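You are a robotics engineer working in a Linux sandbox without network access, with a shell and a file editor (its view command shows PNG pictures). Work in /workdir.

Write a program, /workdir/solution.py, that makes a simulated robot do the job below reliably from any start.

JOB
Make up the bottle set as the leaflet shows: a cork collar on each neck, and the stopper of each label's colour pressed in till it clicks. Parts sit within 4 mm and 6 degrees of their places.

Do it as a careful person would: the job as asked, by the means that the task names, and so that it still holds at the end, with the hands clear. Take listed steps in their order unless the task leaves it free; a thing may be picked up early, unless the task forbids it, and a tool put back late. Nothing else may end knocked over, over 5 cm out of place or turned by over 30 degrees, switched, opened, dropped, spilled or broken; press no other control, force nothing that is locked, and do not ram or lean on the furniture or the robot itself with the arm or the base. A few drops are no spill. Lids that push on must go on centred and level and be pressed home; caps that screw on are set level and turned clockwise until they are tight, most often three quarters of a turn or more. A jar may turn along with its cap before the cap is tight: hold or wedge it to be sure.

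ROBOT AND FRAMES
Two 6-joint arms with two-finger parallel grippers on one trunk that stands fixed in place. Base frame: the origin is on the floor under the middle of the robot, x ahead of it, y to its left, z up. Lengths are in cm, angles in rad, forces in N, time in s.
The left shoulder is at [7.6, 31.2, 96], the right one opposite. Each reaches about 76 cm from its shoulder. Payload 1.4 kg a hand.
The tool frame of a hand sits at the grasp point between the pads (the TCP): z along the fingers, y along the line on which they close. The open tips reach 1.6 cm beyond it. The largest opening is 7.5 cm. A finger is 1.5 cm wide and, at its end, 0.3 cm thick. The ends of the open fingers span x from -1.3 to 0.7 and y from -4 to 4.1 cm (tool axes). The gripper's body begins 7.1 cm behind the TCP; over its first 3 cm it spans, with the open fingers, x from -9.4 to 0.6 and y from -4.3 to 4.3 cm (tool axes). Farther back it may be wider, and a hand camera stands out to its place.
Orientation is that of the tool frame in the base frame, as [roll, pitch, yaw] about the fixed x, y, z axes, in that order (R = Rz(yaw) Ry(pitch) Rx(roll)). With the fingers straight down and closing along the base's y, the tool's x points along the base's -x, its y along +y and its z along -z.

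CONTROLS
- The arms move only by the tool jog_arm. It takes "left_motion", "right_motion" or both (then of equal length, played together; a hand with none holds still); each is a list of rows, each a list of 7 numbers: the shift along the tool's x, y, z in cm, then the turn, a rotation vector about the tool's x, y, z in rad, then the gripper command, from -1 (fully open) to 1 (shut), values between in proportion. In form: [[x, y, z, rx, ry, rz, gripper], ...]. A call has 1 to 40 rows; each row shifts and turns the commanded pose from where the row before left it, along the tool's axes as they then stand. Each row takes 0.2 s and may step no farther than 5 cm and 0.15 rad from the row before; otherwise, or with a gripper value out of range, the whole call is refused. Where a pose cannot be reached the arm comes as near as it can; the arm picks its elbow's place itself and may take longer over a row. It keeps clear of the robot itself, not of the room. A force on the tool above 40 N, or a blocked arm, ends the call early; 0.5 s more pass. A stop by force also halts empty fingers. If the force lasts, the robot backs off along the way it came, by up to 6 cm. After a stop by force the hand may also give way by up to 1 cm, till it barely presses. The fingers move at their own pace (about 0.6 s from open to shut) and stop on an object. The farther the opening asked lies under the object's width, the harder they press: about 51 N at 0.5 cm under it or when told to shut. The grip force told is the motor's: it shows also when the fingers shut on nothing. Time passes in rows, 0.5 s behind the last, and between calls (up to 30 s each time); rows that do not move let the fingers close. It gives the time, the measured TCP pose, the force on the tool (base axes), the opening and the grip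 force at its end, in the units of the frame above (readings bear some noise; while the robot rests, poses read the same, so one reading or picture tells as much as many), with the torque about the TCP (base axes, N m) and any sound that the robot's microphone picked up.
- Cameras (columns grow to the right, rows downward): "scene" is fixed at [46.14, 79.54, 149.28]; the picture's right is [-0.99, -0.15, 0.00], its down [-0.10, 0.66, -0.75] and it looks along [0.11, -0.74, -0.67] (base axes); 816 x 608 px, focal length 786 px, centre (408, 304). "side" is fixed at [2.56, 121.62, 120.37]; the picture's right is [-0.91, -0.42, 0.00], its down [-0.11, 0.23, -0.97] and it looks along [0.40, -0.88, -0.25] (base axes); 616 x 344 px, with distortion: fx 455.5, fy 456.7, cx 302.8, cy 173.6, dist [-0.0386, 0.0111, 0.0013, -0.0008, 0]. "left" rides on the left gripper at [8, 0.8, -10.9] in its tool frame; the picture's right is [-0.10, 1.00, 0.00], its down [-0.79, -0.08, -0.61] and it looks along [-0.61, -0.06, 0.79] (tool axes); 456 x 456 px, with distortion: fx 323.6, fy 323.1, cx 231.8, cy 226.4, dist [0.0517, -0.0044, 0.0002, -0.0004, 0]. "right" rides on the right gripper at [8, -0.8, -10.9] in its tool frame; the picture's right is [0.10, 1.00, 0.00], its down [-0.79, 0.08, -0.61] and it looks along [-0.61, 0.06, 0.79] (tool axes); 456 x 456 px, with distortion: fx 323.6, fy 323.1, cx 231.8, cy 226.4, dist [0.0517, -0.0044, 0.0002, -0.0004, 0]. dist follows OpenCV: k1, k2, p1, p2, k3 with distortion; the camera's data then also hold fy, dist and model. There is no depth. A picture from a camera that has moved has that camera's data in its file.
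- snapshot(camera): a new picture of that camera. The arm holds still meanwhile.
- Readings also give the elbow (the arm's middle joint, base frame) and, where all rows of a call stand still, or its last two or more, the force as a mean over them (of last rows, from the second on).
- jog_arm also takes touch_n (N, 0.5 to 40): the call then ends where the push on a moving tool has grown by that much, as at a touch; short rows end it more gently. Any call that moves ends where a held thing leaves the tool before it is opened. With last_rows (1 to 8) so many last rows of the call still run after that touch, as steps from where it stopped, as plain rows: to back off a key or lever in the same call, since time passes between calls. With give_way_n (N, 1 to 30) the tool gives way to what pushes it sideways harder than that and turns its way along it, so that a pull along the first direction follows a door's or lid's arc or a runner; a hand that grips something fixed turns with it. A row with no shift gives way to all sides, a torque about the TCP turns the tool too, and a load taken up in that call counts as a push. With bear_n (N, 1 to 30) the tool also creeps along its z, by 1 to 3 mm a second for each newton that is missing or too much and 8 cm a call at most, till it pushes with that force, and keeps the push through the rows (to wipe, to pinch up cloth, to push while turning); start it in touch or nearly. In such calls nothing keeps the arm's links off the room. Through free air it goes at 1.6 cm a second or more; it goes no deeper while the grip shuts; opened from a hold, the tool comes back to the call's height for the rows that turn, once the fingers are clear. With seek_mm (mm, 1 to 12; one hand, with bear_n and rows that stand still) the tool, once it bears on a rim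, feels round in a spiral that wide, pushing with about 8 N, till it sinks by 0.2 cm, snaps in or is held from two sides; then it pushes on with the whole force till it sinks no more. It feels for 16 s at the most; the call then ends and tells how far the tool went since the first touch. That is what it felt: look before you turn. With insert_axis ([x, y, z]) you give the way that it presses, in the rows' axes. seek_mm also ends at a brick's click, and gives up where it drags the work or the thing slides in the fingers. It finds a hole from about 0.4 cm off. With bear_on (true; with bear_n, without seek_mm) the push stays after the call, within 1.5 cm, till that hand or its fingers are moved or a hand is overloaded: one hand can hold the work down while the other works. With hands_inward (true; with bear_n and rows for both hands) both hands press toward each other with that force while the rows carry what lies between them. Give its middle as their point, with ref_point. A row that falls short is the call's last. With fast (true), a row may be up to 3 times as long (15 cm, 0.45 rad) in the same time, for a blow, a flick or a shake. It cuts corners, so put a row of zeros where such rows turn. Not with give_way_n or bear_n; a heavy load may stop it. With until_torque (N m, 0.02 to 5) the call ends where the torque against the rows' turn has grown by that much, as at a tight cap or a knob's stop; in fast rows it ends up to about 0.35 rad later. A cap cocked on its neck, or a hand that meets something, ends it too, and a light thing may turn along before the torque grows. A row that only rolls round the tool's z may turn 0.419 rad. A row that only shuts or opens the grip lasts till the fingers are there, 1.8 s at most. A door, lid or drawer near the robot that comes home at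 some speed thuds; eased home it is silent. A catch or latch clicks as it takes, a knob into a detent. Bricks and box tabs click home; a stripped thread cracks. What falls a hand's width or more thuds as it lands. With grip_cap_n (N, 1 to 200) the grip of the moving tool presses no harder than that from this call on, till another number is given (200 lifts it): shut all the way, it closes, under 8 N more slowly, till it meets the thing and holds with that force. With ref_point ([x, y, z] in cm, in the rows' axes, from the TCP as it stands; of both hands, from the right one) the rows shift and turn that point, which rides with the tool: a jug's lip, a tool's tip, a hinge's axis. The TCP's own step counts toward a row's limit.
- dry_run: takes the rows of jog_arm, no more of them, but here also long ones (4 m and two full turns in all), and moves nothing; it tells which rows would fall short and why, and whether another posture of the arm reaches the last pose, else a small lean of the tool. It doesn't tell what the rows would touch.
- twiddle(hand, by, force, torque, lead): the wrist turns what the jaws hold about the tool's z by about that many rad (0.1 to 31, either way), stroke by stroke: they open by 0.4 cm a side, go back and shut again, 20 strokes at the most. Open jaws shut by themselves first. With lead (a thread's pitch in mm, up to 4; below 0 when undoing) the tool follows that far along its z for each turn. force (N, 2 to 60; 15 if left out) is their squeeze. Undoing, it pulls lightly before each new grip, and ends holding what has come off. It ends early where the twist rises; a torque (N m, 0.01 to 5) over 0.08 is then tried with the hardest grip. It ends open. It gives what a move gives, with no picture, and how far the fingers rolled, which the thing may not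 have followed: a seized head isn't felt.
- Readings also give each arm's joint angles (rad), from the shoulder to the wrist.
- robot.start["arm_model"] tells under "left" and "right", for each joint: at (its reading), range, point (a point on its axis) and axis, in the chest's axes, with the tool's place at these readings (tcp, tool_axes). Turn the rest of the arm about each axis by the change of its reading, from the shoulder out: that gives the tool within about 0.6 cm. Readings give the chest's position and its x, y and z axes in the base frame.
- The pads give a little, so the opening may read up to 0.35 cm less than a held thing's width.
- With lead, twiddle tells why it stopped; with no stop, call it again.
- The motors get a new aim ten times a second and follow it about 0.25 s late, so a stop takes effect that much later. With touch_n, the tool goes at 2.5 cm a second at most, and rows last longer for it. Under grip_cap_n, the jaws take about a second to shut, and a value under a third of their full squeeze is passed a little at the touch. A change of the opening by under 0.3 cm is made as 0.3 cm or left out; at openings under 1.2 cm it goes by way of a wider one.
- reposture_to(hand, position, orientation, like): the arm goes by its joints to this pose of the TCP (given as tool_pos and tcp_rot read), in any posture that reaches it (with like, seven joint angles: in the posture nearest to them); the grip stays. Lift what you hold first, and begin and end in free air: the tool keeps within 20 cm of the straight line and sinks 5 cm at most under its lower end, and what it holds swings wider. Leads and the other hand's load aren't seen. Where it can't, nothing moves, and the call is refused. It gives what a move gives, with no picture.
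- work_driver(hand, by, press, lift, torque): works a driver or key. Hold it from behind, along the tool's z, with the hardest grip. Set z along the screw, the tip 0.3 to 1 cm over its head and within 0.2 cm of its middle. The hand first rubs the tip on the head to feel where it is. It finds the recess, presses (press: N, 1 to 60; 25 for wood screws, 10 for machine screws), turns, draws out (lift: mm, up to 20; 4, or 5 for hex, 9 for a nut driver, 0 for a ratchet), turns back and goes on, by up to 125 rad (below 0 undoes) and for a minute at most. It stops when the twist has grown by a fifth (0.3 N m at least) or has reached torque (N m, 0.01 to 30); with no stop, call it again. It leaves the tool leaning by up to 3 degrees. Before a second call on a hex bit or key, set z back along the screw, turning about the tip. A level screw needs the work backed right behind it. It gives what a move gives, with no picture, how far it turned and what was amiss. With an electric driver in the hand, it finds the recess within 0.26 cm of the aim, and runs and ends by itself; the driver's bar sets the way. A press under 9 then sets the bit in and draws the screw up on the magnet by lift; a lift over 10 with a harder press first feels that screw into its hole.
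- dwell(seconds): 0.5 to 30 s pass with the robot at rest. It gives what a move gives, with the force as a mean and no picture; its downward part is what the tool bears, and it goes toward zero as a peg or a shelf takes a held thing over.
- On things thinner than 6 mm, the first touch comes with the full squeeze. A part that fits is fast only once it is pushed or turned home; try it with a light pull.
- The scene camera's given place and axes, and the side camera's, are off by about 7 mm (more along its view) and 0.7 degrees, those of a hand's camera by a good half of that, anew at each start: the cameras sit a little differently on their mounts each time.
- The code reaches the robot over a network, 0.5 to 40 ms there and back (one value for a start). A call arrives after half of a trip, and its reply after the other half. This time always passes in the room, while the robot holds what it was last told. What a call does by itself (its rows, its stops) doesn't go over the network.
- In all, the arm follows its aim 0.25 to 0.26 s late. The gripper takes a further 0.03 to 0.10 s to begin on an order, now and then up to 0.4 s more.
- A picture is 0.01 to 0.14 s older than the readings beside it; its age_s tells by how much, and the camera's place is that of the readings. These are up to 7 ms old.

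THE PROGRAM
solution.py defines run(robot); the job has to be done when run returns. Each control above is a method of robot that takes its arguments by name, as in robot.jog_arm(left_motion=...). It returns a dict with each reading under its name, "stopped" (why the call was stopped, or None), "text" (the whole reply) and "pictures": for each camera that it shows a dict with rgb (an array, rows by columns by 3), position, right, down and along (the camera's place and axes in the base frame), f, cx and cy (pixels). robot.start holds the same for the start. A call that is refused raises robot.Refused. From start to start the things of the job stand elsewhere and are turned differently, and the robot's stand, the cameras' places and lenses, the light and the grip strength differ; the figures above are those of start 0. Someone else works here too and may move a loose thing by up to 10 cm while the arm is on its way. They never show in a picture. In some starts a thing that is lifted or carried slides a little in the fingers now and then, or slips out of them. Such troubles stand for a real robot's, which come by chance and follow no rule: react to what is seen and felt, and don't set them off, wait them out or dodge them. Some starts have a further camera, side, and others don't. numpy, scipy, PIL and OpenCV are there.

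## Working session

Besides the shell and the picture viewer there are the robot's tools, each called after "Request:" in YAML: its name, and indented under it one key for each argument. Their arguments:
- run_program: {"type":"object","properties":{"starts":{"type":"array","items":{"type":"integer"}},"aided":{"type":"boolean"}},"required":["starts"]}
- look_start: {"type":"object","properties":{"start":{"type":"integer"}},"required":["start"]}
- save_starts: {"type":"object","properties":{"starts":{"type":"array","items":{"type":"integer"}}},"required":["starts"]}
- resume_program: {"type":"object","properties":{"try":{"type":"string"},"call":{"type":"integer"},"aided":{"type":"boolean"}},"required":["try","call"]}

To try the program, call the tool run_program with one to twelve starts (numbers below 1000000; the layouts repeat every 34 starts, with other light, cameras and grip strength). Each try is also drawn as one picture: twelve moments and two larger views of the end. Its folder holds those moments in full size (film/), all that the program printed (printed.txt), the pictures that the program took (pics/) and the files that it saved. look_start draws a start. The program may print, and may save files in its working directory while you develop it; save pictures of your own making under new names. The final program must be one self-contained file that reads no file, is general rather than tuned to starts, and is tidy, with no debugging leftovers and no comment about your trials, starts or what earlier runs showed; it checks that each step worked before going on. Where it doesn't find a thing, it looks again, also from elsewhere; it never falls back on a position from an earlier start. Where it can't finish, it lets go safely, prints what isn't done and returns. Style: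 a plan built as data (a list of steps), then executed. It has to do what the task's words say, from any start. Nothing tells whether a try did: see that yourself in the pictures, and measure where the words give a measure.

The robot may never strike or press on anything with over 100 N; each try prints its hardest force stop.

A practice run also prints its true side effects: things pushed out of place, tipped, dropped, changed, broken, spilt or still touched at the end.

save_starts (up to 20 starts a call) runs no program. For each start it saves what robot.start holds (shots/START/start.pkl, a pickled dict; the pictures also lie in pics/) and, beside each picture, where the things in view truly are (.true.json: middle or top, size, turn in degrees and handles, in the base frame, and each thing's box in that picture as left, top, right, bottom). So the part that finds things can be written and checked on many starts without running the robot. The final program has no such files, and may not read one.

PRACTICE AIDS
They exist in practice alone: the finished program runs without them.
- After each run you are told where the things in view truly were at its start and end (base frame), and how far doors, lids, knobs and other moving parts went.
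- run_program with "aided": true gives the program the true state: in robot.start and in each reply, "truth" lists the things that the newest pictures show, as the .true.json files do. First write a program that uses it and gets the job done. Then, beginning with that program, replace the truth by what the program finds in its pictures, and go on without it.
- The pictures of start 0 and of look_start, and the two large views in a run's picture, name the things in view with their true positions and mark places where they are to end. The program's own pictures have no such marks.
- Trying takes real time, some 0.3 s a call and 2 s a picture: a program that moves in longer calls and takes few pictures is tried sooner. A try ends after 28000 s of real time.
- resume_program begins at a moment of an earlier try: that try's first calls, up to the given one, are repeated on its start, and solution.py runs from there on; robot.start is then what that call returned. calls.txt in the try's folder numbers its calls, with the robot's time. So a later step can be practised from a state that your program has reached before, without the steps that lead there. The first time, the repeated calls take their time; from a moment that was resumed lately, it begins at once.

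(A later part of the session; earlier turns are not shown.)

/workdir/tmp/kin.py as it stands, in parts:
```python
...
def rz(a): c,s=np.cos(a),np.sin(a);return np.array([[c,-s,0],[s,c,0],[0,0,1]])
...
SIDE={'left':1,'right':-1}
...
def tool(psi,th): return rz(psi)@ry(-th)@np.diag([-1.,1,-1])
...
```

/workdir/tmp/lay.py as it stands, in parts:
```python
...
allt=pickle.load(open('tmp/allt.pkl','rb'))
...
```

Request:
run_program:
  starts: [0,1,3,4,6,9,12,22]
  aided: true

```text
start 0: the program ran to its end; ended at 140 s after 105 calls; force stops 0; side effects: none; picture: runs/006_start0/film.png
truly, at the start (base frame, cm): bottle stand middle [56.3, 14.0, 75.5], turned -88.0 degrees; green trial bottle middle [66.7, 22.0, 79.6], turned 125.0 degrees; cork neck collar middle [55.6, -28.6, 74.6], turned 179.0 degrees; brown trial bottle middle [46.9, 16.1, 79.6], turned -170.0 degrees; cork neck collar middle [73.4, -11.8, 74.6], turned -84.0 degrees; blue trial bottle middle [61.5, 38.7, 79.6], turned -123.0 degrees; cork neck collar middle [49.2, -18.5, 74.6], turned 67.0 degrees; clear trial bottle middle [47.9, 25.0, 79.6], turned 96.0 degrees; cork neck collar middle [41.1, -24.0, 74.6], turned -106.0 degrees; red trial stopper middle [43.3, 8.3, 75.7], turned -38.0 degrees; black trial stopper middle [65.6, 12.9, 75.7], turned 120.0 degrees; white trial stopper middle [67.2, -25.4, 75.7], turned -17.0 degrees; yellow trial stopper middle [41.1, -13.4, 75.7], turned 167.0 degrees
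truly, at the end (base frame, cm): bottle stand middle [56.3, 14.0, 75.5], turned -88.0 degrees; green trial bottle middle [66.7, 22.0, 79.6], turned 125.0 degrees; cork neck collar middle [55.6, -28.6, 74.6], turned 179.0 degrees; brown trial bottle middle [46.9, 16.1, 79.6], turned -170.0 degrees; cork neck collar middle [73.4, -11.8, 74.6], turned -84.0 degrees; blue trial bottle middle [61.5, 38.7, 79.6], turned -123.0 degrees; cork neck collar middle [49.2, -18.5, 74.6], turned 67.0 degrees; clear trial bottle middle [47.9, 25.0, 79.6], turned 96.0 degrees; cork neck collar middle [41.1, -24.0, 74.6], turned -106.0 degrees; red trial stopper middle [43.3, 8.3, 75.7], turned -38.0 degrees; black trial stopper middle [65.6, 12.9, 75.7], turned 120.0 degrees; white trial stopper middle [67.2, -25.4, 75.7], turned -17.0 degrees; yellow trial stopper middle [41.1, -13.4, 75.7], turned 167.0 degrees
no ik [ 20.142  15.858 103.   ] 0 0
no ik [ 25.696  33.473 103.   ] 0 0
no ik [ 20.142 -15.858 103.   ] 0 0
no ik [ 25.696 -33.473 103.   ] 0 0

start 1: the program ran to its end; ended at 163 s after 105 calls; force stops 0; side effects: none; picture: runs/006_start1/film.png
truly, at the start (base frame, cm): bottle stand middle [33.8, 9.8, 75.5], turned 18.0 degrees; green trial bottle middle [33.9, 25.6, 79.6], turned 107.0 degrees; cork neck collar middle [21.9, -7.6, 74.6], turned -136.0 degrees; brown trial bottle middle [38.6, -13.6, 79.6], turned 17.0 degrees; cork neck collar middle [50.9, -12.5, 74.6], turned 45.0 degrees; blue trial bottle middle [46.7, 23.5, 79.6], turned 109.0 degrees; cork neck collar middle [37.1, -43.6, 74.6], turned 96.0 degrees; clear trial bottle middle [27.2, 42.6, 79.6], turned 18.0 degrees; cork neck collar middle [46.1, -34.2,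 74.6], turned 34.0 degrees; red trial stopper middle [55.2, -33.1, 75.7], turned 61.0 degrees; black trial stopper middle [28.7, -47.9, 75.7], turned 172.0 degrees; white trial stopper middle [32.7, -34.9, 75.7], turned 121.0 degrees; yellow trial stopper middle [54.2, -5.6, 75.7], turned -49.0 degrees; stopper holder middle [35.0, -23.5, 75.2], turned -90.0 degrees
truly, at the end (base frame, cm): bottle stand middle [33.8, 9.8, 75.5], turned 18.0 degrees; green trial bottle middle [33.9, 25.6, 79.6], turned 107.0 degrees; cork neck collar middle [21.9, -7.6, 74.6], turned -136.0 degrees; brown trial bottle middle [38.6, -13.6, 79.6], turned 17.0 degrees; cork neck collar middle [50.9, -12.5, 74.6], turned 45.0 degrees; blue trial bottle middle [46.7, 23.5, 79.6], turned 109.0 degrees; cork neck collar middle [37.1, -43.6, 74.6], turned 96.0 degrees; clear trial bottle middle [27.2, 42.6, 79.6], turned 18.0 degrees; cork neck collar middle [46.1, -34.2, 74.6], turned 34.0 degrees; red trial stopper middle [55.2, -33.1, 75.7], turned 61.0 degrees; black trial stopper middle [28.7, -47.9, 75.7], turned 172.0 degrees; white trial stopper middle [32.7, -34.9, 75.7], turned 121.0 degrees; yellow trial stopper middle [54.2, -5.6, 75.7], turned -49.0 degrees; stopper holder middle [35.0, -23.5, 75.2], turned -90.0 degrees
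no ik [ 20.142  15.858 103.   ] 0 0
no ik [ 25.696  33.473 103.   ] 0 0
STOP None ['t: 53.1', "left hand out of reach, approached as far as the arm can: row 4 (row 4: the arm would meet the robot's body; short by 1.8 cm and 0.0 rad)", "left joints allow a turn about the tool's z of: [0.0, -0.349]"]
STOP None ['t: 70.3', 'left hand out of reach, approached as far as the arm can: row 13 (row 13: joint 4 at its end (1 is at the shoulder); short by 0.4 cm and 0.035 rad)', "left joints allow a turn about the tool's z of: [2.094, -2.094]"]
STOP None ['t: 83.8', 'left hand out of reach, approached as far as the arm can: row 22 (row 22: joint 4 at its end (1 is at the shoulder); short by 1.3 cm and 0.07 rad)', "left joints allow a turn about the tool's z of: [0.873, -0.698]"]
no ik [ 20.142 -15.858 103.   ] 0 0
no ik [ 25.696 -33.473 103.   ] 0 0
STOP None ['t: 96.6', "right hand out of reach, approached as far as the arm can: row 6 (row 6: the arm would meet the robot's body; short by 1.1 cm and 0.0 rad)", "right joints allow a turn about the tool's z of: [0.0, -0.698]"]
STOP None ['t: 97.4', "right hand out of reach, approached as far as the arm can: row 1 (row 1: the arm would meet the robot's body; short by 1.3 cm and 0.052 rad)", "right joints allow a turn about the tool's z of: [0.0, -0.698]"]

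start 3: the program ran to its end; ended at 170 s after 105 calls; force stops 0; side effects: none; picture: runs/006_start3/film.png
truly, at the start (base frame, cm): bottle stand middle [48.7, 18.8, 75.5], turned -87.0 degrees; green trial bottle middle [37.4, 24.3, 79.6], turned -56.0 degrees; cork neck collar middle [67.0, 17.7, 74.6], turned 47.0 degrees; brown trial bottle middle [39.1, 40.1, 79.6], turned -68.0 degrees; cork neck collar middle [45.0, -27.5, 74.6], turned -94.0 degrees; blue trial bottle middle [59.6, 16.2, 79.6], turned 130.0 degrees; cork neck collar middle [72.4, -24.9, 74.6], turned 32.0 degrees; clear trial bottle middle [40.3, 51.9, 79.6], turned -150.0 degrees; cork neck collar middle [68.5, -12.3, 74.6], turned 49.0 degrees; red trial stopper middle [45.0, -15.6, 75.7], turned 69.0 degrees; black trial stopper middle [51.3, -18.6, 75.7], turned -74.0 degrees; white trial stopper middle [67.7, -5.7, 75.7], turned 162.0 degrees; yellow trial stopper middle [36.5, 10.4, 75.7], turned -173.0 degrees; stopper holder middle [50.0, -3.5, 75.2], turned -90.0 degrees
truly, at the end (base frame, cm): bottle stand middle [48.7, 18.8, 75.5], turned -87.0 degrees; green trial bottle middle [37.4, 24.3, 79.6], turned -56.0 degrees; cork neck collar middle [67.0, 17.7, 74.6], turned 47.0 degrees; brown trial bottle middle [39.1, 40.1, 79.6], turned -68.0 degrees; cork neck collar middle [45.0, -27.5, 74.6], turned -94.0 degrees; blue trial bottle middle [59.6, 16.2, 79.6], turned 130.0 degrees; cork neck collar middle [72.4, -24.9, 74.6], turned 32.0 degrees; clear trial bottle middle [40.3, 51.9, 79.6], turned -150.0 degrees; cork neck collar middle [68.5, -12.3, 74.6], turned 49.0 degrees; red trial stopper middle [45.0, -15.6, 75.7], turned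 69.0 degrees; black trial stopper middle [51.3, -18.6, 75.7], turned -74.0 degrees; white trial stopper middle [67.7, -5.7, 75.7], turned 162.0 degrees; yellow trial stopper middle [36.5, 10.4, 75.7], turned -173.0 degrees
no ik [ 20.142  15.858 103.   ] 0 0
no ik [ 25.696  33.473 103.   ] 0 0
no ik [ 20.142 -15.858 103.   ] 0 0
no ik [ 25.696 -33.473 103.   ] 0 0

start 4: the program ran to its end; ended at 168 s after 105 calls; force stops 0; side effects: none; picture: runs/006_start4/film.png
truly, at the start (base frame, cm): bottle stand middle [40.1, -6.3, 75.5], turned 3.0 degrees; green trial bottle middle [41.3, 42.5, 79.6], turned 167.0 degrees; cork neck collar middle [27.1, -31.3, 74.6], turned -57.0 degrees; brown trial bottle middle [25.4, 21.5, 79.6], turned 28.0 degrees; cork neck collar middle [31.9, -15.7, 74.6], turned 123.0 degrees; blue trial bottle middle [47.0, 2.7, 79.6], turned -21.0 degrees; cork neck collar middle [39.8, -16.4, 74.6], turned 151.0 degrees; clear trial bottle middle [43.3, 30.4, 79.6], turned 153.0 degrees; cork neck collar middle [40.0, -33.3, 74.6], turned 116.0 degrees; red trial stopper middle [37.4, 6.7, 75.7], turned 99.0 degrees; black trial stopper middle [51.4, -40.5, 75.7], turned 41.0 degrees; white trial stopper middle [28.1, -44.7, 75.7], turned 22.0 degrees; yellow trial stopper middle [64.7, -27.8, 75.7], turned 177.0 degrees; stopper holder middle [40.0, -23.5, 75.2], turned -90.0 degrees; leaflet middle [68.8, 6.4, 87.3], turned -92.0 degrees
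truly, at the end (base frame, cm): bottle stand middle [40.1, -6.3, 75.5], turned 3.0 degrees; green trial bottle middle [41.3, 42.5, 79.6], turned 167.0 degrees; cork neck collar middle [27.1, -31.3, 74.6], turned -57.0 degrees; brown trial bottle middle [25.4, 21.5, 79.6], turned 28.0 degrees; cork neck collar middle [31.9, -15.7, 74.6], turned 123.0 degrees; blue trial bottle middle [47.0, 2.7, 79.6], turned -21.0 degrees; cork neck collar middle [39.8, -16.4, 74.6], turned 151.0 degrees; clear trial bottle middle [43.3, 30.4, 79.6], turned 153.0 degrees; cork neck collar middle [40.0, -33.3, 74.6], turned 116.0 degrees; red trial stopper middle [37.4, 6.7, 75.7], turned 99.0 degrees; black trial stopper middle [51.4, -40.5, 75.7], turned 41.0 degrees; white trial stopper middle [28.1, -44.7, 75.7], turned 22.0 degrees; yellow trial stopper middle [64.7, -27.8, 75.7], turned 177.0 degrees; stopper holder middle [40.0, -23.5, 75.2], turned -90.0 degrees
no ik [ 20.142  15.858 103.   ] 0 0
no ik [ 25.696  33.473 103.   ] 0 0
no ik [ 20.142 -15.858 103.   ] 0 0
no ik [ 25.696 -33.473 103.   ] 0 0
STOP None ['t: 159.3', "right hand out of reach, approached as far as the arm can: row 6 (row 6: the arm would meet the robot's body; short by 1.3 cm and 0.0 rad)", "right joints allow a turn about the tool's z of: [1.047, 0.0]"]

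start 6: the program ran to its end; ended at 162 s after 105 calls; force stops 0; side effects: none; picture: runs/006_start6/film.png
truly, at the start (base frame, cm): bottle stand middle [43.0, 20.0, 75.5], turned -90.0 degrees; green trial bottle middle [33.8, 23.8, 79.6], turned -7.0 degrees; cork neck collar middle [26.8, 16.9, 74.6], turned 65.0 degrees; brown trial bottle middle [31.2, 53.9, 79.6], turned 171.0 degrees; cork neck collar middle [49.8, -16.8, 74.6], turned 114.0 degrees; blue trial bottle middle [34.1, 35.5, 79.6], turned 85.0 degrees; cork neck collar middle [52.7, 9.0, 74.6], turned 51.0 degrees; clear trial bottle middle [51.5, 29.7, 79.6], turned 134.0 degrees; cork neck collar middle [34.7, -20.2, 74.6], turned 30.0 degrees; red trial stopper middle [62.8, -17.8, 75.7], turned 149.0 degrees; black trial stopper middle [27.5, -10.5, 75.7], turned 98.0 degrees; white trial stopper middle [51.7, -23.0, 75.7], turned 102.0 degrees; yellow trial stopper middle [51.8, 21.4, 75.7], turned -39.0 degrees; stopper holder middle [40.0, -3.5, 75.2], turned -90.0 degrees
truly, at the end (base frame, cm): bottle stand middle [43.0, 20.0, 75.5], turned -90.0 degrees; green trial bottle middle [33.8, 23.8, 79.6], turned -7.0 degrees; cork neck collar middle [26.8, 16.9, 74.6], turned 65.0 degrees; brown trial bottle middle [31.2, 53.9, 79.6], turned 171.0 degrees; cork neck collar middle [49.8, -16.8, 74.6], turned 114.0 degrees; blue trial bottle middle [34.1, 35.5, 79.6], turned 85.0 degrees; cork neck collar middle [52.7, 9.0, 74.6], turned 51.0 degrees; clear trial bottle middle [51.5, 29.7, 79.6], turned 134.0 degrees; cork neck collar middle [34.7, -20.2, 74.6], turned 30.0 degrees; red trial stopper middle [62.8, -17.8, 75.7], turned 149.0 degrees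; black trial stopper middle [27.5, -10.5, 75.7], turned 98.0 degrees; white trial stopper middle [51.7, -23.0, 75.7], turned 102.0 degrees; yellow trial stopper middle [51.8, 21.4, 75.7], turned -39.0 degrees
no ik [ 20.142  15.858 103.   ] 0 0
no ik [ 25.696  33.473 103.   ] 0 0
no ik [ 20.142 -15.858 103.   ] 0 0
no ik [ 25.696 -33.473 103.   ] 0 0

start 9: the program ran to its end; ended at 163 s after 105 calls; force stops 0; side effects: none; picture: runs/006_start9/film.png
truly, at the start (base frame, cm): bottle stand middle [56.3, 13.9, 75.5], turned 88.0 degrees; green trial bottle middle [60.4, 53.2, 79.6], turned -37.0 degrees; cork neck collar middle [37.3, -20.1, 74.6], turned -103.0 degrees; brown trial bottle middle [43.4, 37.2, 79.6], turned -50.0 degrees; cork neck collar middle [42.8, -5.5, 74.6], turned 170.0 degrees; blue trial bottle middle [45.9, 24.2, 79.6], turned 157.0 degrees; cork neck collar middle [60.6, -5.8, 74.6], turned 7.0 degrees; clear trial bottle middle [70.0, 28.5, 79.6], turned 158.0 degrees; cork neck collar middle [50.1, -28.4, 74.6], turned 107.0 degrees; red trial stopper middle [58.0, -28.6, 75.7], turned 146.0 degrees; black trial stopper middle [66.8, -1.6, 75.7], turned -104.0 degrees; white trial stopper middle [42.9, 5.2, 75.7], turned -164.0 degrees; yellow trial stopper middle [42.8, 12.2, 75.7], turned 90.0 degrees; stopper holder middle [50.0, -13.5, 75.2], turned -90.0 degrees
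truly, at the end (base frame, cm): bottle stand middle [51.9, 8.2, 75.5], turned 88.0 degrees; green trial bottle middle [60.4, 53.2, 79.6], turned -37.0 degrees; cork neck collar middle [37.3, -20.1, 74.6], turned -103.0 degrees; brown trial bottle middle [43.4, 37.2, 79.6], turned -50.0 degrees; cork neck collar middle [42.8, -5.5, 74.6], turned 170.0 degrees; blue trial bottle middle [45.9, 24.2, 79.6], turned 157.0 degrees; cork neck collar middle [60.6, -5.8, 74.6], turned 7.0 degrees; clear trial bottle middle [70.0, 28.5, 79.6], turned 158.0 degrees; cork neck collar middle [50.1, -28.4, 74.6], turned 107.0 degrees; red trial stopper middle [58.0, -28.6, 75.7], turned 146.0 degrees; black trial stopper middle [66.8, -1.6, 75.7], turned -104.0 degrees; white trial stopper middle [42.9, 5.2, 75.7], turned -164.0 degrees; yellow trial stopper middle [42.8, 12.2, 75.7], turned 90.0 degrees
no ik [ 20.142  15.858 103.   ] 0 0
no ik [ 25.696  33.473 103.   ] 0 0
no ik [ 20.142 -15.858 103.   ] 0 0
no ik [ 25.696 -33.473 103.   ] 0 0

start 12: the program ran to its end; ended at 160 s after 105 calls; force stops 0; side effects: none; picture: runs/006_start12/film.png
truly, at the start (base frame, cm): bottle stand middle [42.2, 12.0, 75.5], turned -11.0 degrees; green trial bottle middle [52.9, 28.1, 79.6], turned 78.0 degrees; cork neck collar middle [54.0, -29.1, 74.6], turned 11.0 degrees; brown trial bottle middle [29.2, 30.8, 79.6], turned 27.0 degrees; cork neck collar middle [30.1, -7.9, 74.6], turned 128.0 degrees; blue trial bottle middle [40.0, 50.6, 79.6], turned -120.0 degrees; cork neck collar middle [38.6, -41.4, 74.6], turned -124.0 degrees; clear trial bottle middle [59.4, 36.8, 79.6], turned 46.0 degrees; cork neck collar middle [44.9, -8.1, 74.6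], turned -78.0 degrees; red trial stopper middle [33.9, -34.1, 75.7], turned 38.0 degrees; black trial stopper middle [47.1, -1.1, 75.7], turned 110.0 degrees; white trial stopper middle [54.2, -21.6, 75.7], turned 117.0 degrees; yellow trial stopper middle [42.7, -13.7, 75.4], turned 175.0 degrees; stopper holder middle [35.2, -19.3, 75.2], turned -85.0 degrees; leaflet middle [72.7, -6.0, 87.3], turned -92.0 degrees
truly, at the end (base frame, cm): bottle stand middle [42.2, 12.0, 75.5], turned -11.0 degrees; green trial bottle middle [52.9, 28.1, 79.6], turned 78.0 degrees; cork neck collar middle [54.0, -29.1, 74.6], turned 11.0 degrees; brown trial bottle middle [29.2, 30.8, 79.6], turned 27.0 degrees; cork neck collar middle [30.1, -7.9, 74.6], turned 128.0 degrees; blue trial bottle middle [40.0, 50.6, 79.6], turned -120.0 degrees; cork neck collar middle [38.6, -41.4, 74.6], turned -124.0 degrees; clear trial bottle middle [59.4, 36.8, 79.6], turned 46.0 degrees; cork neck collar middle [44.9, -8.1, 74.6], turned -78.0 degrees; red trial stopper middle [33.9, -34.1, 75.7], turned 38.0 degrees; black trial stopper middle [47.1, -1.1, 75.7], turned 110.0 degrees; white trial stopper middle [54.2, -21.6, 75.7], turned 117.0 degrees; yellow trial stopper middle [42.7, -13.7, 75.4], turned 175.0 degrees; stopper holder middle [35.2, -19.3, 75.2], turned -85.0 degrees
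no ik [ 20.142  15.858 103.   ] 0 0
no ik [ 25.696  33.473 103.   ] 0 0
no ik [ 20.142 -15.858 103.   ] 0 0
no ik [ 25.696 -33.473 103.   ] 0 0

start 22: the program ran to its end; ended at 169 s after 105 calls; force stops 0; side effects: none; picture: runs/006_start22/film.png
truly, at the start (base frame, cm): bottle stand middle [35.7, 9.8, 75.5], turned 18.0 degrees; green trial bottle middle [47.0, 26.3, 79.6], turned -12.0 degrees; cork neck collar middle [47.6, -9.8, 74.6], turned -50.0 degrees; brown trial bottle middle [44.5, 41.9, 79.6], turned 1.0 degrees; cork neck collar middle [39.4, -7.3, 74.6], turned 9.0 degrees; blue trial bottle middle [31.6, 27.5, 79.6], turned -148.0 degrees; cork neck collar middle [40.6, -26.7, 74.6], turned 9.0 degrees; clear trial bottle middle [35.8, 38.3, 79.6], turned 1.0 degrees; cork neck collar middle [28.7, -30.7, 74.6], turned 5.0 degrees; red trial stopper middle [35.1, -37.8, 75.7], turned -127.0 degrees; black trial stopper middle [49.3, -16.3, 75.4], turned -125.0 degrees; white trial stopper middle [28.7, -10.5, 75.7], turned 148.0 degrees; yellow trial stopper middle [47.7, -35.4, 75.7], turned -172.0 degrees; stopper holder middle [35.0, -18.5, 75.2], turned -90.0 degrees; leaflet middle [64.5, 10.5, 87.3], turned -91.0 degrees
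truly, at the end (base frame, cm): bottle stand middle [35.7, 9.8, 75.5], turned 18.0 degrees; green trial bottle middle [47.0, 26.3, 79.6], turned -12.0 degrees; cork neck collar middle [47.6, -9.8, 74.6], turned -50.0 degrees; brown trial bottle middle [44.5, 41.9, 79.6], turned 1.0 degrees; cork neck collar middle [39.4, -7.3, 74.6], turned 9.0 degrees; blue trial bottle middle [31.6, 27.5, 79.6], turned -148.0 degrees; cork neck collar middle [40.6, -26.7, 74.6], turned 9.0 degrees; clear trial bottle middle [35.8, 38.3, 79.6], turned 1.0 degrees; cork neck collar middle [28.7, -30.7, 74.6], turned 5.0 degrees; red trial stopper middle [35.1, -37.8, 75.7], turned -127.0 degrees; black trial stopper middle [49.3, -16.3, 75.4], turned -125.0 degrees; white trial stopper middle [28.7, -10.5, 75.7], turned 148.0 degrees; yellow trial stopper middle [47.7, -35.4, 75.7], turned -172.0 degrees; stopper holder middle [35.0, -18.5, 75.2], turned -90.0 degrees
no ik [ 20.142  15.858 103.   ] 0 0
no ik [ 25.696  33.473 103.   ] 0 0
no ik [ 20.142 -15.858 103.   ] 0 0
no ik [ 25.696 -33.473 103.   ] 0 0
STOP None ['t: 103.5', "right hand out of reach, approached as far as the arm can: row 4 (row 4: the arm would meet the robot's body; short by 1.2 cm and 0.0 rad)", "right joints allow a turn about the tool's z of: [1.047, 0.0]"]
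STOP None ['t: 104.2', "right hand out of reach, approached as far as the arm can: row 1 (row 1: the arm would meet the robot's body; short by 1.2 cm and 0.035 rad)", "right joints allow a turn about the tool's z of: [1.047, 0.0]"]
STOP None ['t: 124.8', 'right hand out of reach, approached as far as the arm can: row 1 (row 1: joint 4 at its end (1 is at the shoulder); short by 1.0 cm and 0.087 rad)', "right joints allow a turn about the tool's z of: [2.269, -1.92]"]
STOP None ['t: 148.1', "right hand out of reach, approached as far as the arm can: row 1 (row 1: the arm would meet the robot's body; short by 1.1 cm and 0.0 rad)", "right joints allow a turn about the tool's z of: [1.571, 0.0]"]
STOP None ['t: 168.8', 'right hand out of reach, approached as far as the arm can: row 21 (row 21: joint 4 at its end (1 is at the shoulder); short by 1.0 cm and 0.035 rad)', "right joints allow a turn about the tool's z of: [0.524, -1.396]"]
```

```bash
cd /workdir
cat > tmp/vis0.py <<'E'
import sys;sys.path.insert(0,'/workdir/tmp')
from kin import *
import cv2
from scipy.ndimage import map_coordinates
def rv(v): return Rot.from_rotvec(v).as_matrix()
class View:
    def __init__(s,pic):
        s.pic=pic;s.rgb=pic['rgb'];s.h,s.w=s.rgb.shape[:2]
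        R=np.c_[pic['right'],pic['down'],pic['along']];u,_,vt=np.linalg.svd(R);s.R0=s.R=u@vt;s.t0=s.t=np.array(pic['position'],float)
        s.f=np.array([pic['f'],pic.get('fy',pic['f'])]);s.c=np.array([pic['cx'],pic['cy']])-.5;s.k=np.array(pic.get('dist',np.zeros(5)),float)
        s.tone=cv2.GaussianBlur(np.log(s.rgb.astype(np.float32)+25),(0,0),.6)
    def pix(s,C):
        x=C[...,:2]/np.maximum(C[...,2:],.5);r2=np.minimum((x*x).sum(-1,keepdims=True),2)
        return x*(1+s.k[0]*r2+s.k[1]*r2*r2)*s.f+s.c
    def proj(s,P): return s.pix((P-s.t)@s.R)
    def jac(s,P):
        C=(P-s.t)@s.R;J=np.stack([(s.pix(C+d*1e-3)-s.pix(C))/1e-3 for d in np.eye(3)],-1)
        return J@s.R.T
G=dict(
 bottle=dict(rings=dict(foot=(2.08,.05),lo=(2.1,2.6),hi=(2.1,6.3),top=(1.18,11.15)),walls=dict(low=(2.1,.3,2.4),label=(2.1,2.8,6.1),up=(2.1,6.4,7.3),neck=(1.2,8.4,11)),solids=[(2.1,0,0,7.8),(1.2,0,7.8,11.2)]),
 collar=dict(rings=dict(foot=(2.02,.03),top=(2.0,1.27),bore=(1.32,1.3)),walls=dict(w=(2.05,.2,1.1)),solids=[(2.0,1.33,0,1.27)]),
 stopper=dict(rings=dict(foot=(.85,.05),cap=(1.6,2.0),top=(1.55,3.35)),walls=dict(plug=(.9,.3,1.9),w=(1.6,2.15,3.15)),solids=[(.9,0,0,2),(1.55,0,2,3.35)]))
B=dict(stand=dict(size=(31,7.6,3),holes=(-10.5,-3.5,3.5,10.5),r=2.2),holder=dict(size=(24.4,4.8,2.4),holes=(-9,-3,3,9),r=1.05))
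class Thing:
    def __init__(s,kind,p,R,name=''): s.kind,s.p,s.R,s.name=kind,np.array(p,float),R,name
    def contour(s,eye):
        e=(eye-s.p)@s.R;P=[];T=[];K=[];D=[]
        def ring(r,z,key,cx=0,n=36):
            a=np.arange(n)*2*np.pi/n;d=np.c_[np.cos(a),np.sin(a),0*a]
            P.append(d*r+[cx,0,z]);T.append(np.c_[-d[:,1],d[:,0],0*a]);K.extend([key]*n);D.append(d)
        if s.kind in G:
            g=G[s.kind]
            for k,(r,z) in g['rings'].items(): ring(r,z,k)
            for k,(r,z0,z1) in g['walls'].items():
                z=np.linspace(z0,z1,max(3,int((z1-z0)/.3)))
                for sg in(1,-1):
                    a=np.arctan2(e[1],e[0])+sg*np.arccos(min(1,r/np.hypot(e[0],e[1])));d=np.array([np.cos(a),np.sin(a),0])
                    P.append(d*r+np.outer(z,[0,0,1]));T.append(np.tile([0,0,1.],(len(z),1)));K.extend([k]*len(z));D.append(np.tile(d,(len(z),1)))
        else:
            b=B[s.kind];L,W,H=b['size']
            for i,x in enumerate(b['holes']): ring(b['r'],H,'hole%d'%i,x)
            for sg in(1,-1):
                for z,k in((H,'top'),(0,'bot')):
                    x=np.linspace(-L/2+.5,L/2-.5,40);P.append(np.c_[x,0*x+sg*W/2,0*x+z]);T.append(np.tile([1.,0,0],(40,1)));K.extend([k+'long']*40);D.append(np.tile([0,sg,0],(40,1)))
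                    y=np.linspace(-W/2+.4,W/2-.4,10);P.append(np.c_[0*y+sg*L/2,y,0*y+z]);T.append(np.tile([0,1.,0],(10,1)));K.extend([k+'end']*10);D.append(np.tile([sg,0,0],(10,1)))
        return np.vstack(P)@s.R.T+s.p,np.vstack(T)@s.R.T,np.array([s.kind+':'+k for k in K]),np.vstack(D)@s.R.T
    def hides(s,P,eye,grow=0):
        o=(P-s.p)@s.R;d=(eye-P)@s.R;d=d/np.linalg.norm(d,axis=1,keepdims=True)+1e-9
        def slab(i,a,b): t0,t1=(a-grow-o[:,i])/d[:,i],(b+grow-o[:,i])/d[:,i];return np.minimum(t0,t1),np.maximum(t0,t1)
        def cyl(r):
            a=(d[:,:2]**2).sum(1);b=(o[:,:2]*d[:,:2]).sum(1)/a;h=np.sqrt(np.maximum(b*b-((o[:,:2]**2).sum(1)-r*r)/a,0));return -b-h,-b+h
        out=np.zeros(len(P),bool)
        if s.kind in G:
            for r,ri,z0,z1 in G[s.kind]['solids']:
                a,b=slab(2,z0,z1);c,e=cyl(r+grow);lo=np.maximum(np.maximum(a,c),0);hi=np.minimum(b,e);n=hi-lo
                if ri: c,e=cyl(ri-grow);n=n-np.maximum(np.minimum(hi,e)-np.maximum(lo,c),0)
                out|=n>.15
        else:
            L,W,H=B[s.kind]['size'];S=[slab(0,-L/2,L/2),slab(1,-W/2,W/2),slab(2,0,H)]
            out=np.min([x[1] for x in S],0)-np.maximum(np.max([x[0] for x in S],0),0)>.15
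        return out
def things(T):
    out=[]
    for t in T:
        n=t['name'];k='stand' if 'stand' in n else 'holder' if 'holder' in n else 'bottle' if 'l bottle' in n else 'collar' if 'collar' in n else 'stopper' if 'l stopper' in n else None
        if k and not t['tilt']: out.append(Thing(k,t['centre'][:2]+[74],rz(np.radians(t['yaw']+(90 if k=='holder' else 0))),n))
    return out
def handmask(view,h,w):
    s=SIDE[h];Rm=np.array([[-.10*s,1,0],[-.79,-.08*s,-.61],[-.61,-.06*s,.79]]).T;tm=np.array([8,.8*s,-10.9])
    m=np.zeros((view.h,view.w),np.uint8)
    for sg in(1,-1):
        V=np.array([[x,sg*(w/2+y),z] for x,y,z in[(.7,0,1.6),(-.8,0,1.6),(.7,.4,1.6),(.7,0,-7.1),(.7,3,-6.5),(-9,0,-7),(-9,3,-7)]])
        cv2.fillConvexPoly(m,cv2.convexHull(view.pix((V-tm)@Rm).astype(np.int32)),1)
    m[325:]=1
    return cv2.dilate(m,np.ones((25,25),np.uint8))
def model(view,TH,mask=None):
    out=[]
    for i,t in enumerate(TH):
        if ((t.p-view.t)@view.R)[2]<0 and t.kind in G: continue
        P,T,K,D=t.contour(view.t);uv=view.proj(P)
        k=(((P-view.t)@view.R)[:,2]>3)&(uv>8).all(1)&(uv<[view.w-8,view.h-8]).all(1)
        if mask is not None: k[k]=mask[uv[k,1].astype(int),uv[k,0].astype(int)]==0
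        for o in TH:
            if k.any(): k[k]=~o.hides(P[k],view.t,0 if o is t else .2)
        if k.any(): out.append((P[k],T[k],K[k],D[k],np.full(k.sum(),i)))
    return [np.concatenate(x) for x in zip(*out)] if out else None
def measure(view,P,T,rad):
    uv=view.proj(P);J=view.jac(P);t=np.einsum('nij,nj->ni',J,T);t/=np.linalg.norm(t,axis=1,keepdims=True);n=np.c_[-t[:,1],t[:,0]]
    s=np.arange(-rad-1,rad+1.01,.5)
    prof=sum(cv2.remap(view.tone,(uv[:,None]+n[:,None]*s[:,None]+o*t[:,None]).astype(np.float32),None,cv2.INTER_CUBIC) for o in(-1,0,1))/3
    g=np.linalg.norm(prof[:,2:]-prof[:,:-2],axis=2);s=s[1:-1]
    pk=(g[:,1:-1]>=g[:,2:])&(g[:,1:-1]>g[:,:-2]);sc=pk*g[:,1:-1]*np.exp(-.5*(s[1:-1]/(rad*.6))**2)
    i=sc.argmax(1)+1;r=np.arange(len(P));a,b,c=g[r,i-1],g[r,i],g[r,i+1]
    off=s[i]+.25*(a-c)/np.minimum(a-2*b+c,-1e-6)
    st=b*(sc.max(1)>0)
    return uv,n,np.where(st>0,off,0),st,np.einsum('ni,nij->nj',n,J)
def fitpose(view,TH,mask,rads=(8,6,4,3,2,2)):
    for rad in rads:
        M=model(view,TH,mask)
        if M is None: return None
        P,T,K,D,I=M;uv,n,off,st,Jp=measure(view,P,T,rad)
        A=np.c_[-Jp,-np.cross(P-view.t,Jp)];w0=np.clip(st/.15,0,1)**2;x=np.zeros(6)
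        for it in range(8):
            w=w0/(1+((off-A@x)/(rad/4))**2)
            x=np.linalg.solve(A.T@(A*w[:,None])+np.diag([.3]*3+[100]*3),A.T@(w*off))
        view.t=view.t+x[:3];view.R=rv(x[3:])@view.R
    return dict(P=P,K=K,D=D,I=I,uv=uv,n=n,off=off-A@x,off0=off,w=w,A=A,Jp=Jp,st=st)
def boxinit(view,TH,truth):
    from scipy.optimize import least_squares
    C=[];U=[]
    for t in truth:
        if 'box' in t and('trial' in t['name'] or 'collar' in t['name']):
            b=np.array(t['box']);th=things([t])
            if th: C.append(np.vstack([th[0].p+[r*np.cos(a),r*np.sin(a),z] for r,ri,z0,z1 in G[th[0].kind]['solids'] for z in(z0,z1) for a in np.arange(0,6.28,.3)]));U.append(b)
    def f(x):
        view.t=view.t0+x[:3];view.R=rv(x[3:])@view.R0;r=[x[:3]/.7,x[3:]/.06]
        for c,b in zip(C,U):
            uv=view.proj(c);r.append((np.r_[uv.min(0),uv.max(0)]-b+.5)/2*((b>2)&(b<[view.w-2,view.h-2]*2)))
        return np.concatenate(r)
    f(least_squares(f,np.zeros(6),loss='soft_l1').x);return len(C)
def draw(view,F,sc=2):
    im=cv2.resize(view.rgb,None,fx=sc,fy=sc,interpolation=cv2.INTER_CUBIC)
    for u,w in zip(F['uv'],F['w']): cv2.circle(im,tuple(((u+.5)*sc-.5).round().astype(int)),1,(0,255,0) if w>.3 else (255,0,0),-1)
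    return im[...,::-1]
E
cat > tmp/cal1.py <<'E'
from vis0 import *
import glob,json
out=[];ims=[]
for d in ['005_start0']+['006_start%d'%i for i in(0,1,3,4,6,12,22)]:
    L=pickle.load(open(f'/workdir/runs/{d}/log.pkl','rb'));allt=pickle.load(open('/workdir/tmp/allt.pkl','rb'))
    TH=things(allt[int(d.split('start')[1])])
    for k,e in enumerate(L):
        if e['kind']!='pic' or e['cam'] not in SIDE: continue
        v=View(e['pic']);tr=e['truth']
        n=boxinit(v,TH,tr)
        F=fitpose(v,TH,handmask(v,e['h'],7.5))
        if F is None: continue
        F.update(run=d,k=k,h=e['h'],qm=e['qm'],qc=e['qc'],R=v.R,t=v.t,R0=v.R0,t0=v.t0,nbox=n)
        out.append(F)
        if len(out)%23==0: ims.append(draw(v,F,1.4))
pickle.dump(out,open('/workdir/tmp/cal1.pkl','wb'))
cv2.imwrite('/workdir/tmp/a.png',np.vstack([np.hstack(ims[:3]),np.hstack(ims[3:6])]))
print(len(out))
E
cd tmp; python3 -c "
import pickle
L=pickle.load(open('/workdir/runs/005_start0/log.pkl','rb'));print([e for e in L if e['kind']=='pic'][-1]['truth'])" | cut -c1-600; time python3 cal1.py
```

```text
[{'name': 'bottle stand', 'centre': [56.3, 14.0, 75.5], 'size': [31.0, 7.6, 3.0], 'yaw': -88.0, 'tilt': 0, 'foot_top_z': [74.0, 77.0]}, {'name': 'green trial bottle', 'centre': [66.7, 22.0, 79.6], 'size': [4.2, 4.2, 11.2], 'yaw': 125.0, 'tilt': 0, 'foot_top_z': [74.0, 85.2]}, {'name': 'cork neck collar', 'centre': [55.6, -28.6, 74.6], 'size': [4.1, 4.1, 1.3], 'yaw': 179.0, 'tilt': 0, 'foot_top_z': [74.0, 75.3]}, {'name': 'brown trial bottle', 'centre': [46.9, 16.1, 79.6], 'size': [4.2, 4.2, 11.2], 'yaw': -170.0, 'tilt': 0, 'foot_top_z': [74.0, 85.2]}, {'name': 'cork neck collar', 'centre': [73
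238
real	0m18.392s
user	0m18.275s
sys	0m0.224s
```

View /workdir/tmp/a.png

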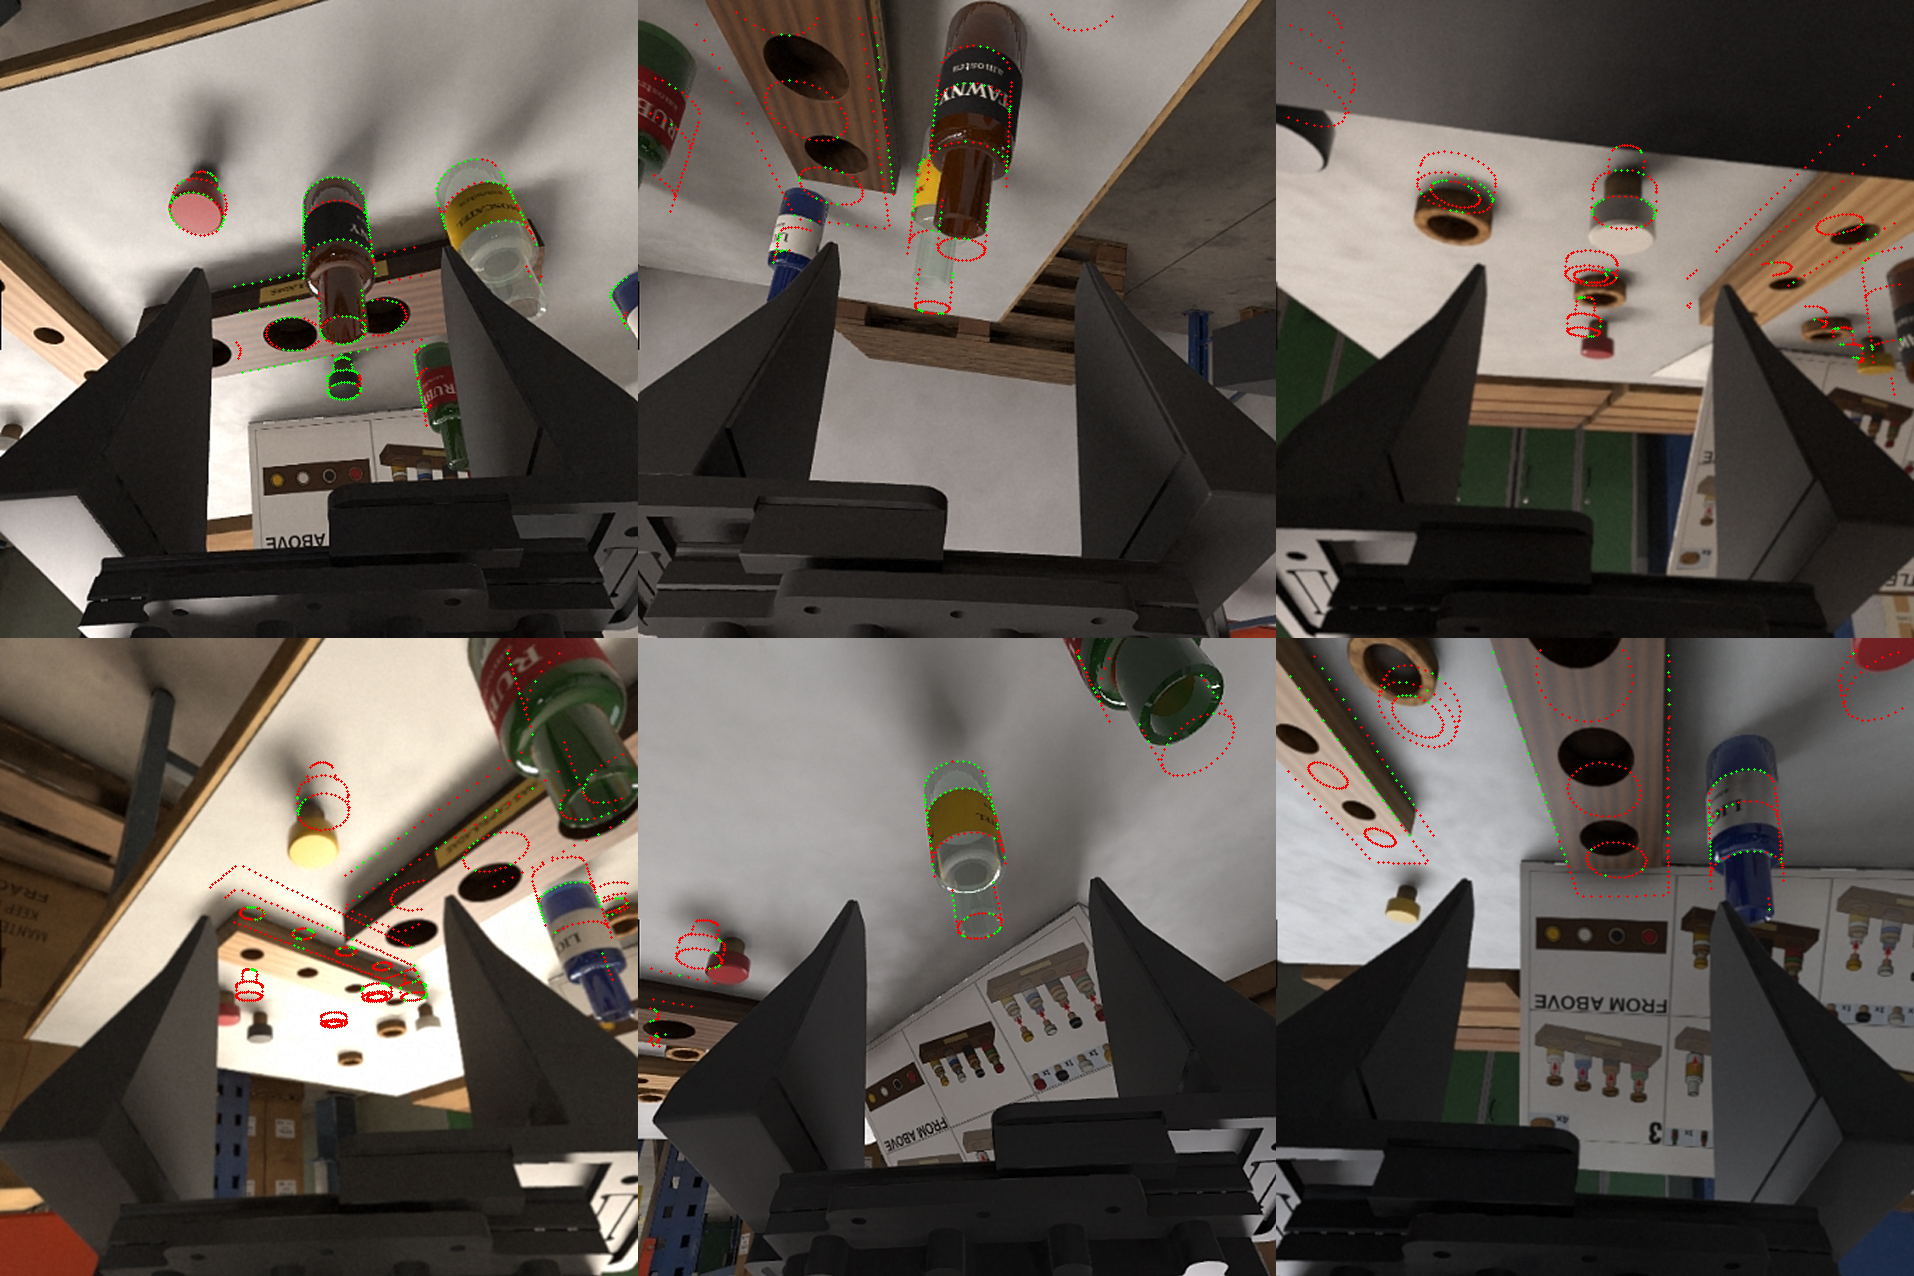

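```bash
cd /workdir/tmp; python3 -c "
from vis0 import *
O=pickle.load(open('cal1.pkl','rb'))
print([F['nbox'] for F in O])
print(np.round([np.mean(F['w']>.4) for F in O],1))
"; ls /workdir/runs/006_start0/pics | head
```

```text
[0, 0, 0, 0, 0, 0, 0, 0, 0, 0, 0, 0, 0, 0, 0, 0, 0, 0, 0, 0, 0, 0, 0, 0, 0, 0, 0, 0, 0, 0, 0, 0, 0, 0, 0, 0, 0, 0, 0, 0, 0, 0, 0, 0, 0, 0, 0, 0, 0, 0, 0, 0, 0, 0, 0, 0, 0, 0, 0, 0, 0, 0, 0, 0, 0, 0, 0, 0, 0, 0, 0, 0, 0, 0, 0, 0, 0, 0, 0, 0, 0, 0, 0, 0, 0, 0, 0, 0, 0, 0, 0, 0, 0, 0, 0, 0, 0, 0, 0, 0, 0, 0, 0, 0, 0, 0, 0, 0, 0, 0, 0, 0, 0, 0, 0, 0, 0, 0, 0, 0, 0, 0, 0, 0, 0, 0, 0, 0, 0, 0, 0, 0, 0, 0, 0, 0, 0, 0, 0, 0, 0, 0, 0, 0, 0, 0, 0, 0, 0, 0, 0, 0, 0, 0, 0, 0, 0, 0, 0, 0, 0, 0, 0, 0, 0, 0, 0, 0, 0, 0, 0, 0, 0, 0, 0, 0, 0, 0, 0, 0, 0, 0, 0, 0, 0, 0, 0, 0, 0, 0, 0, 0, 0, 0, 0, 0, 0, 0, 0, 0, 0, 0, 0, 0, 0, 0, 0, 0, 0, 0, 0, 0, 0, 0, 0, 0, 0, 0, 0, 0, 0, 0, 0, 0, 0, 0, 0, 0, 0, 0, 0, 0, 0, 0, 0, 0, 0, 0]
[0.2 0.1 0.2 0.2 0.2 0.2 0.2 0.5 0.5 0.5 0.3 0.4 0.6 0.6 0.6 0.2 0.2 0.2 0.2 0.2 0.3 0.5 0.6 0.5 0.3 0.6 0.5 0.4 0.4 0.4 0.1 0.2 0.2 0.2 0.2 0.2 0.2 0.2 0.1 0.2 0.3 0.1
 0.2 0.2 0.2 0.2 0.2 0.1 0.1 0.1 0.1 0.1 0.1 0.1 0.1 0.1 0.1 0.1 0.1 0.1 0.1 0.1 0.1 0.1 0.1 0.1 0.1 0.1 0.1 0.2 0.2 0.2 0.2 0.1 0.1 0.2 0.1 0.1 0.1 0.1 0.1 0.1 0.2 0.1
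 0.1 0.1 0.1 0.1 0.1 0.  0.2 0.1 0.1 0.1 0.7 0.6 0.7 0.6 0.5 0.5 0.5 0.6 0.5 0.6 0.6 0.6 0.6 0.5 0.5 0.5 0.4 0.2 0.2 0.2 0.2 0.3 0.3 0.3 0.3 0.3 0.2 0.1 0.2 0.1 0.1 0.2
 0.1 0.1 0.1 0.1 0.2 0.2 0.2 0.2 0.1 0.2 0.1 0.2 0.5 0.1 0.2 0.1 0.5 0.6 0.6 0.6 0.6 0.6 0.5 0.5 0.4 0.4 0.4 0.6 0.6 0.4 0.4 0.7 0.6 0.2 0.2 0.2 0.2 0.2 0.1 0.6 0.5 0.5
 0.6 0.2 0.6 0.2 0.5 0.5 0.3 0.2 0.2 0.2 0.7 0.6 0.6 0.7 0.6 0.7 0.2 0.3 0.3 0.2 0.2 0.4 0.1 0.1 0.1 0.2 0.5 0.6 0.7 0.4 0.6 0.7 0.4 0.3 0.3 0.2 0.2 0.2 0.2 0.2 0.1 0.1
 0.3 0.2 0.2 0.3 0.3 0.3 0.1 0.1 0.1 0.1 0.2 0.1 0.2 0.  0.  0.  0.1 0.1 0.1 0.  0.1 0.1 0.1 0.1 0.1 0.1 0.  0.1]
000_left.json
000_left.png
000_right.json
000_right.png
000_scene.json
000_scene.png
000_side.json
000_side.png
004_scene.json
004_scene.png
```

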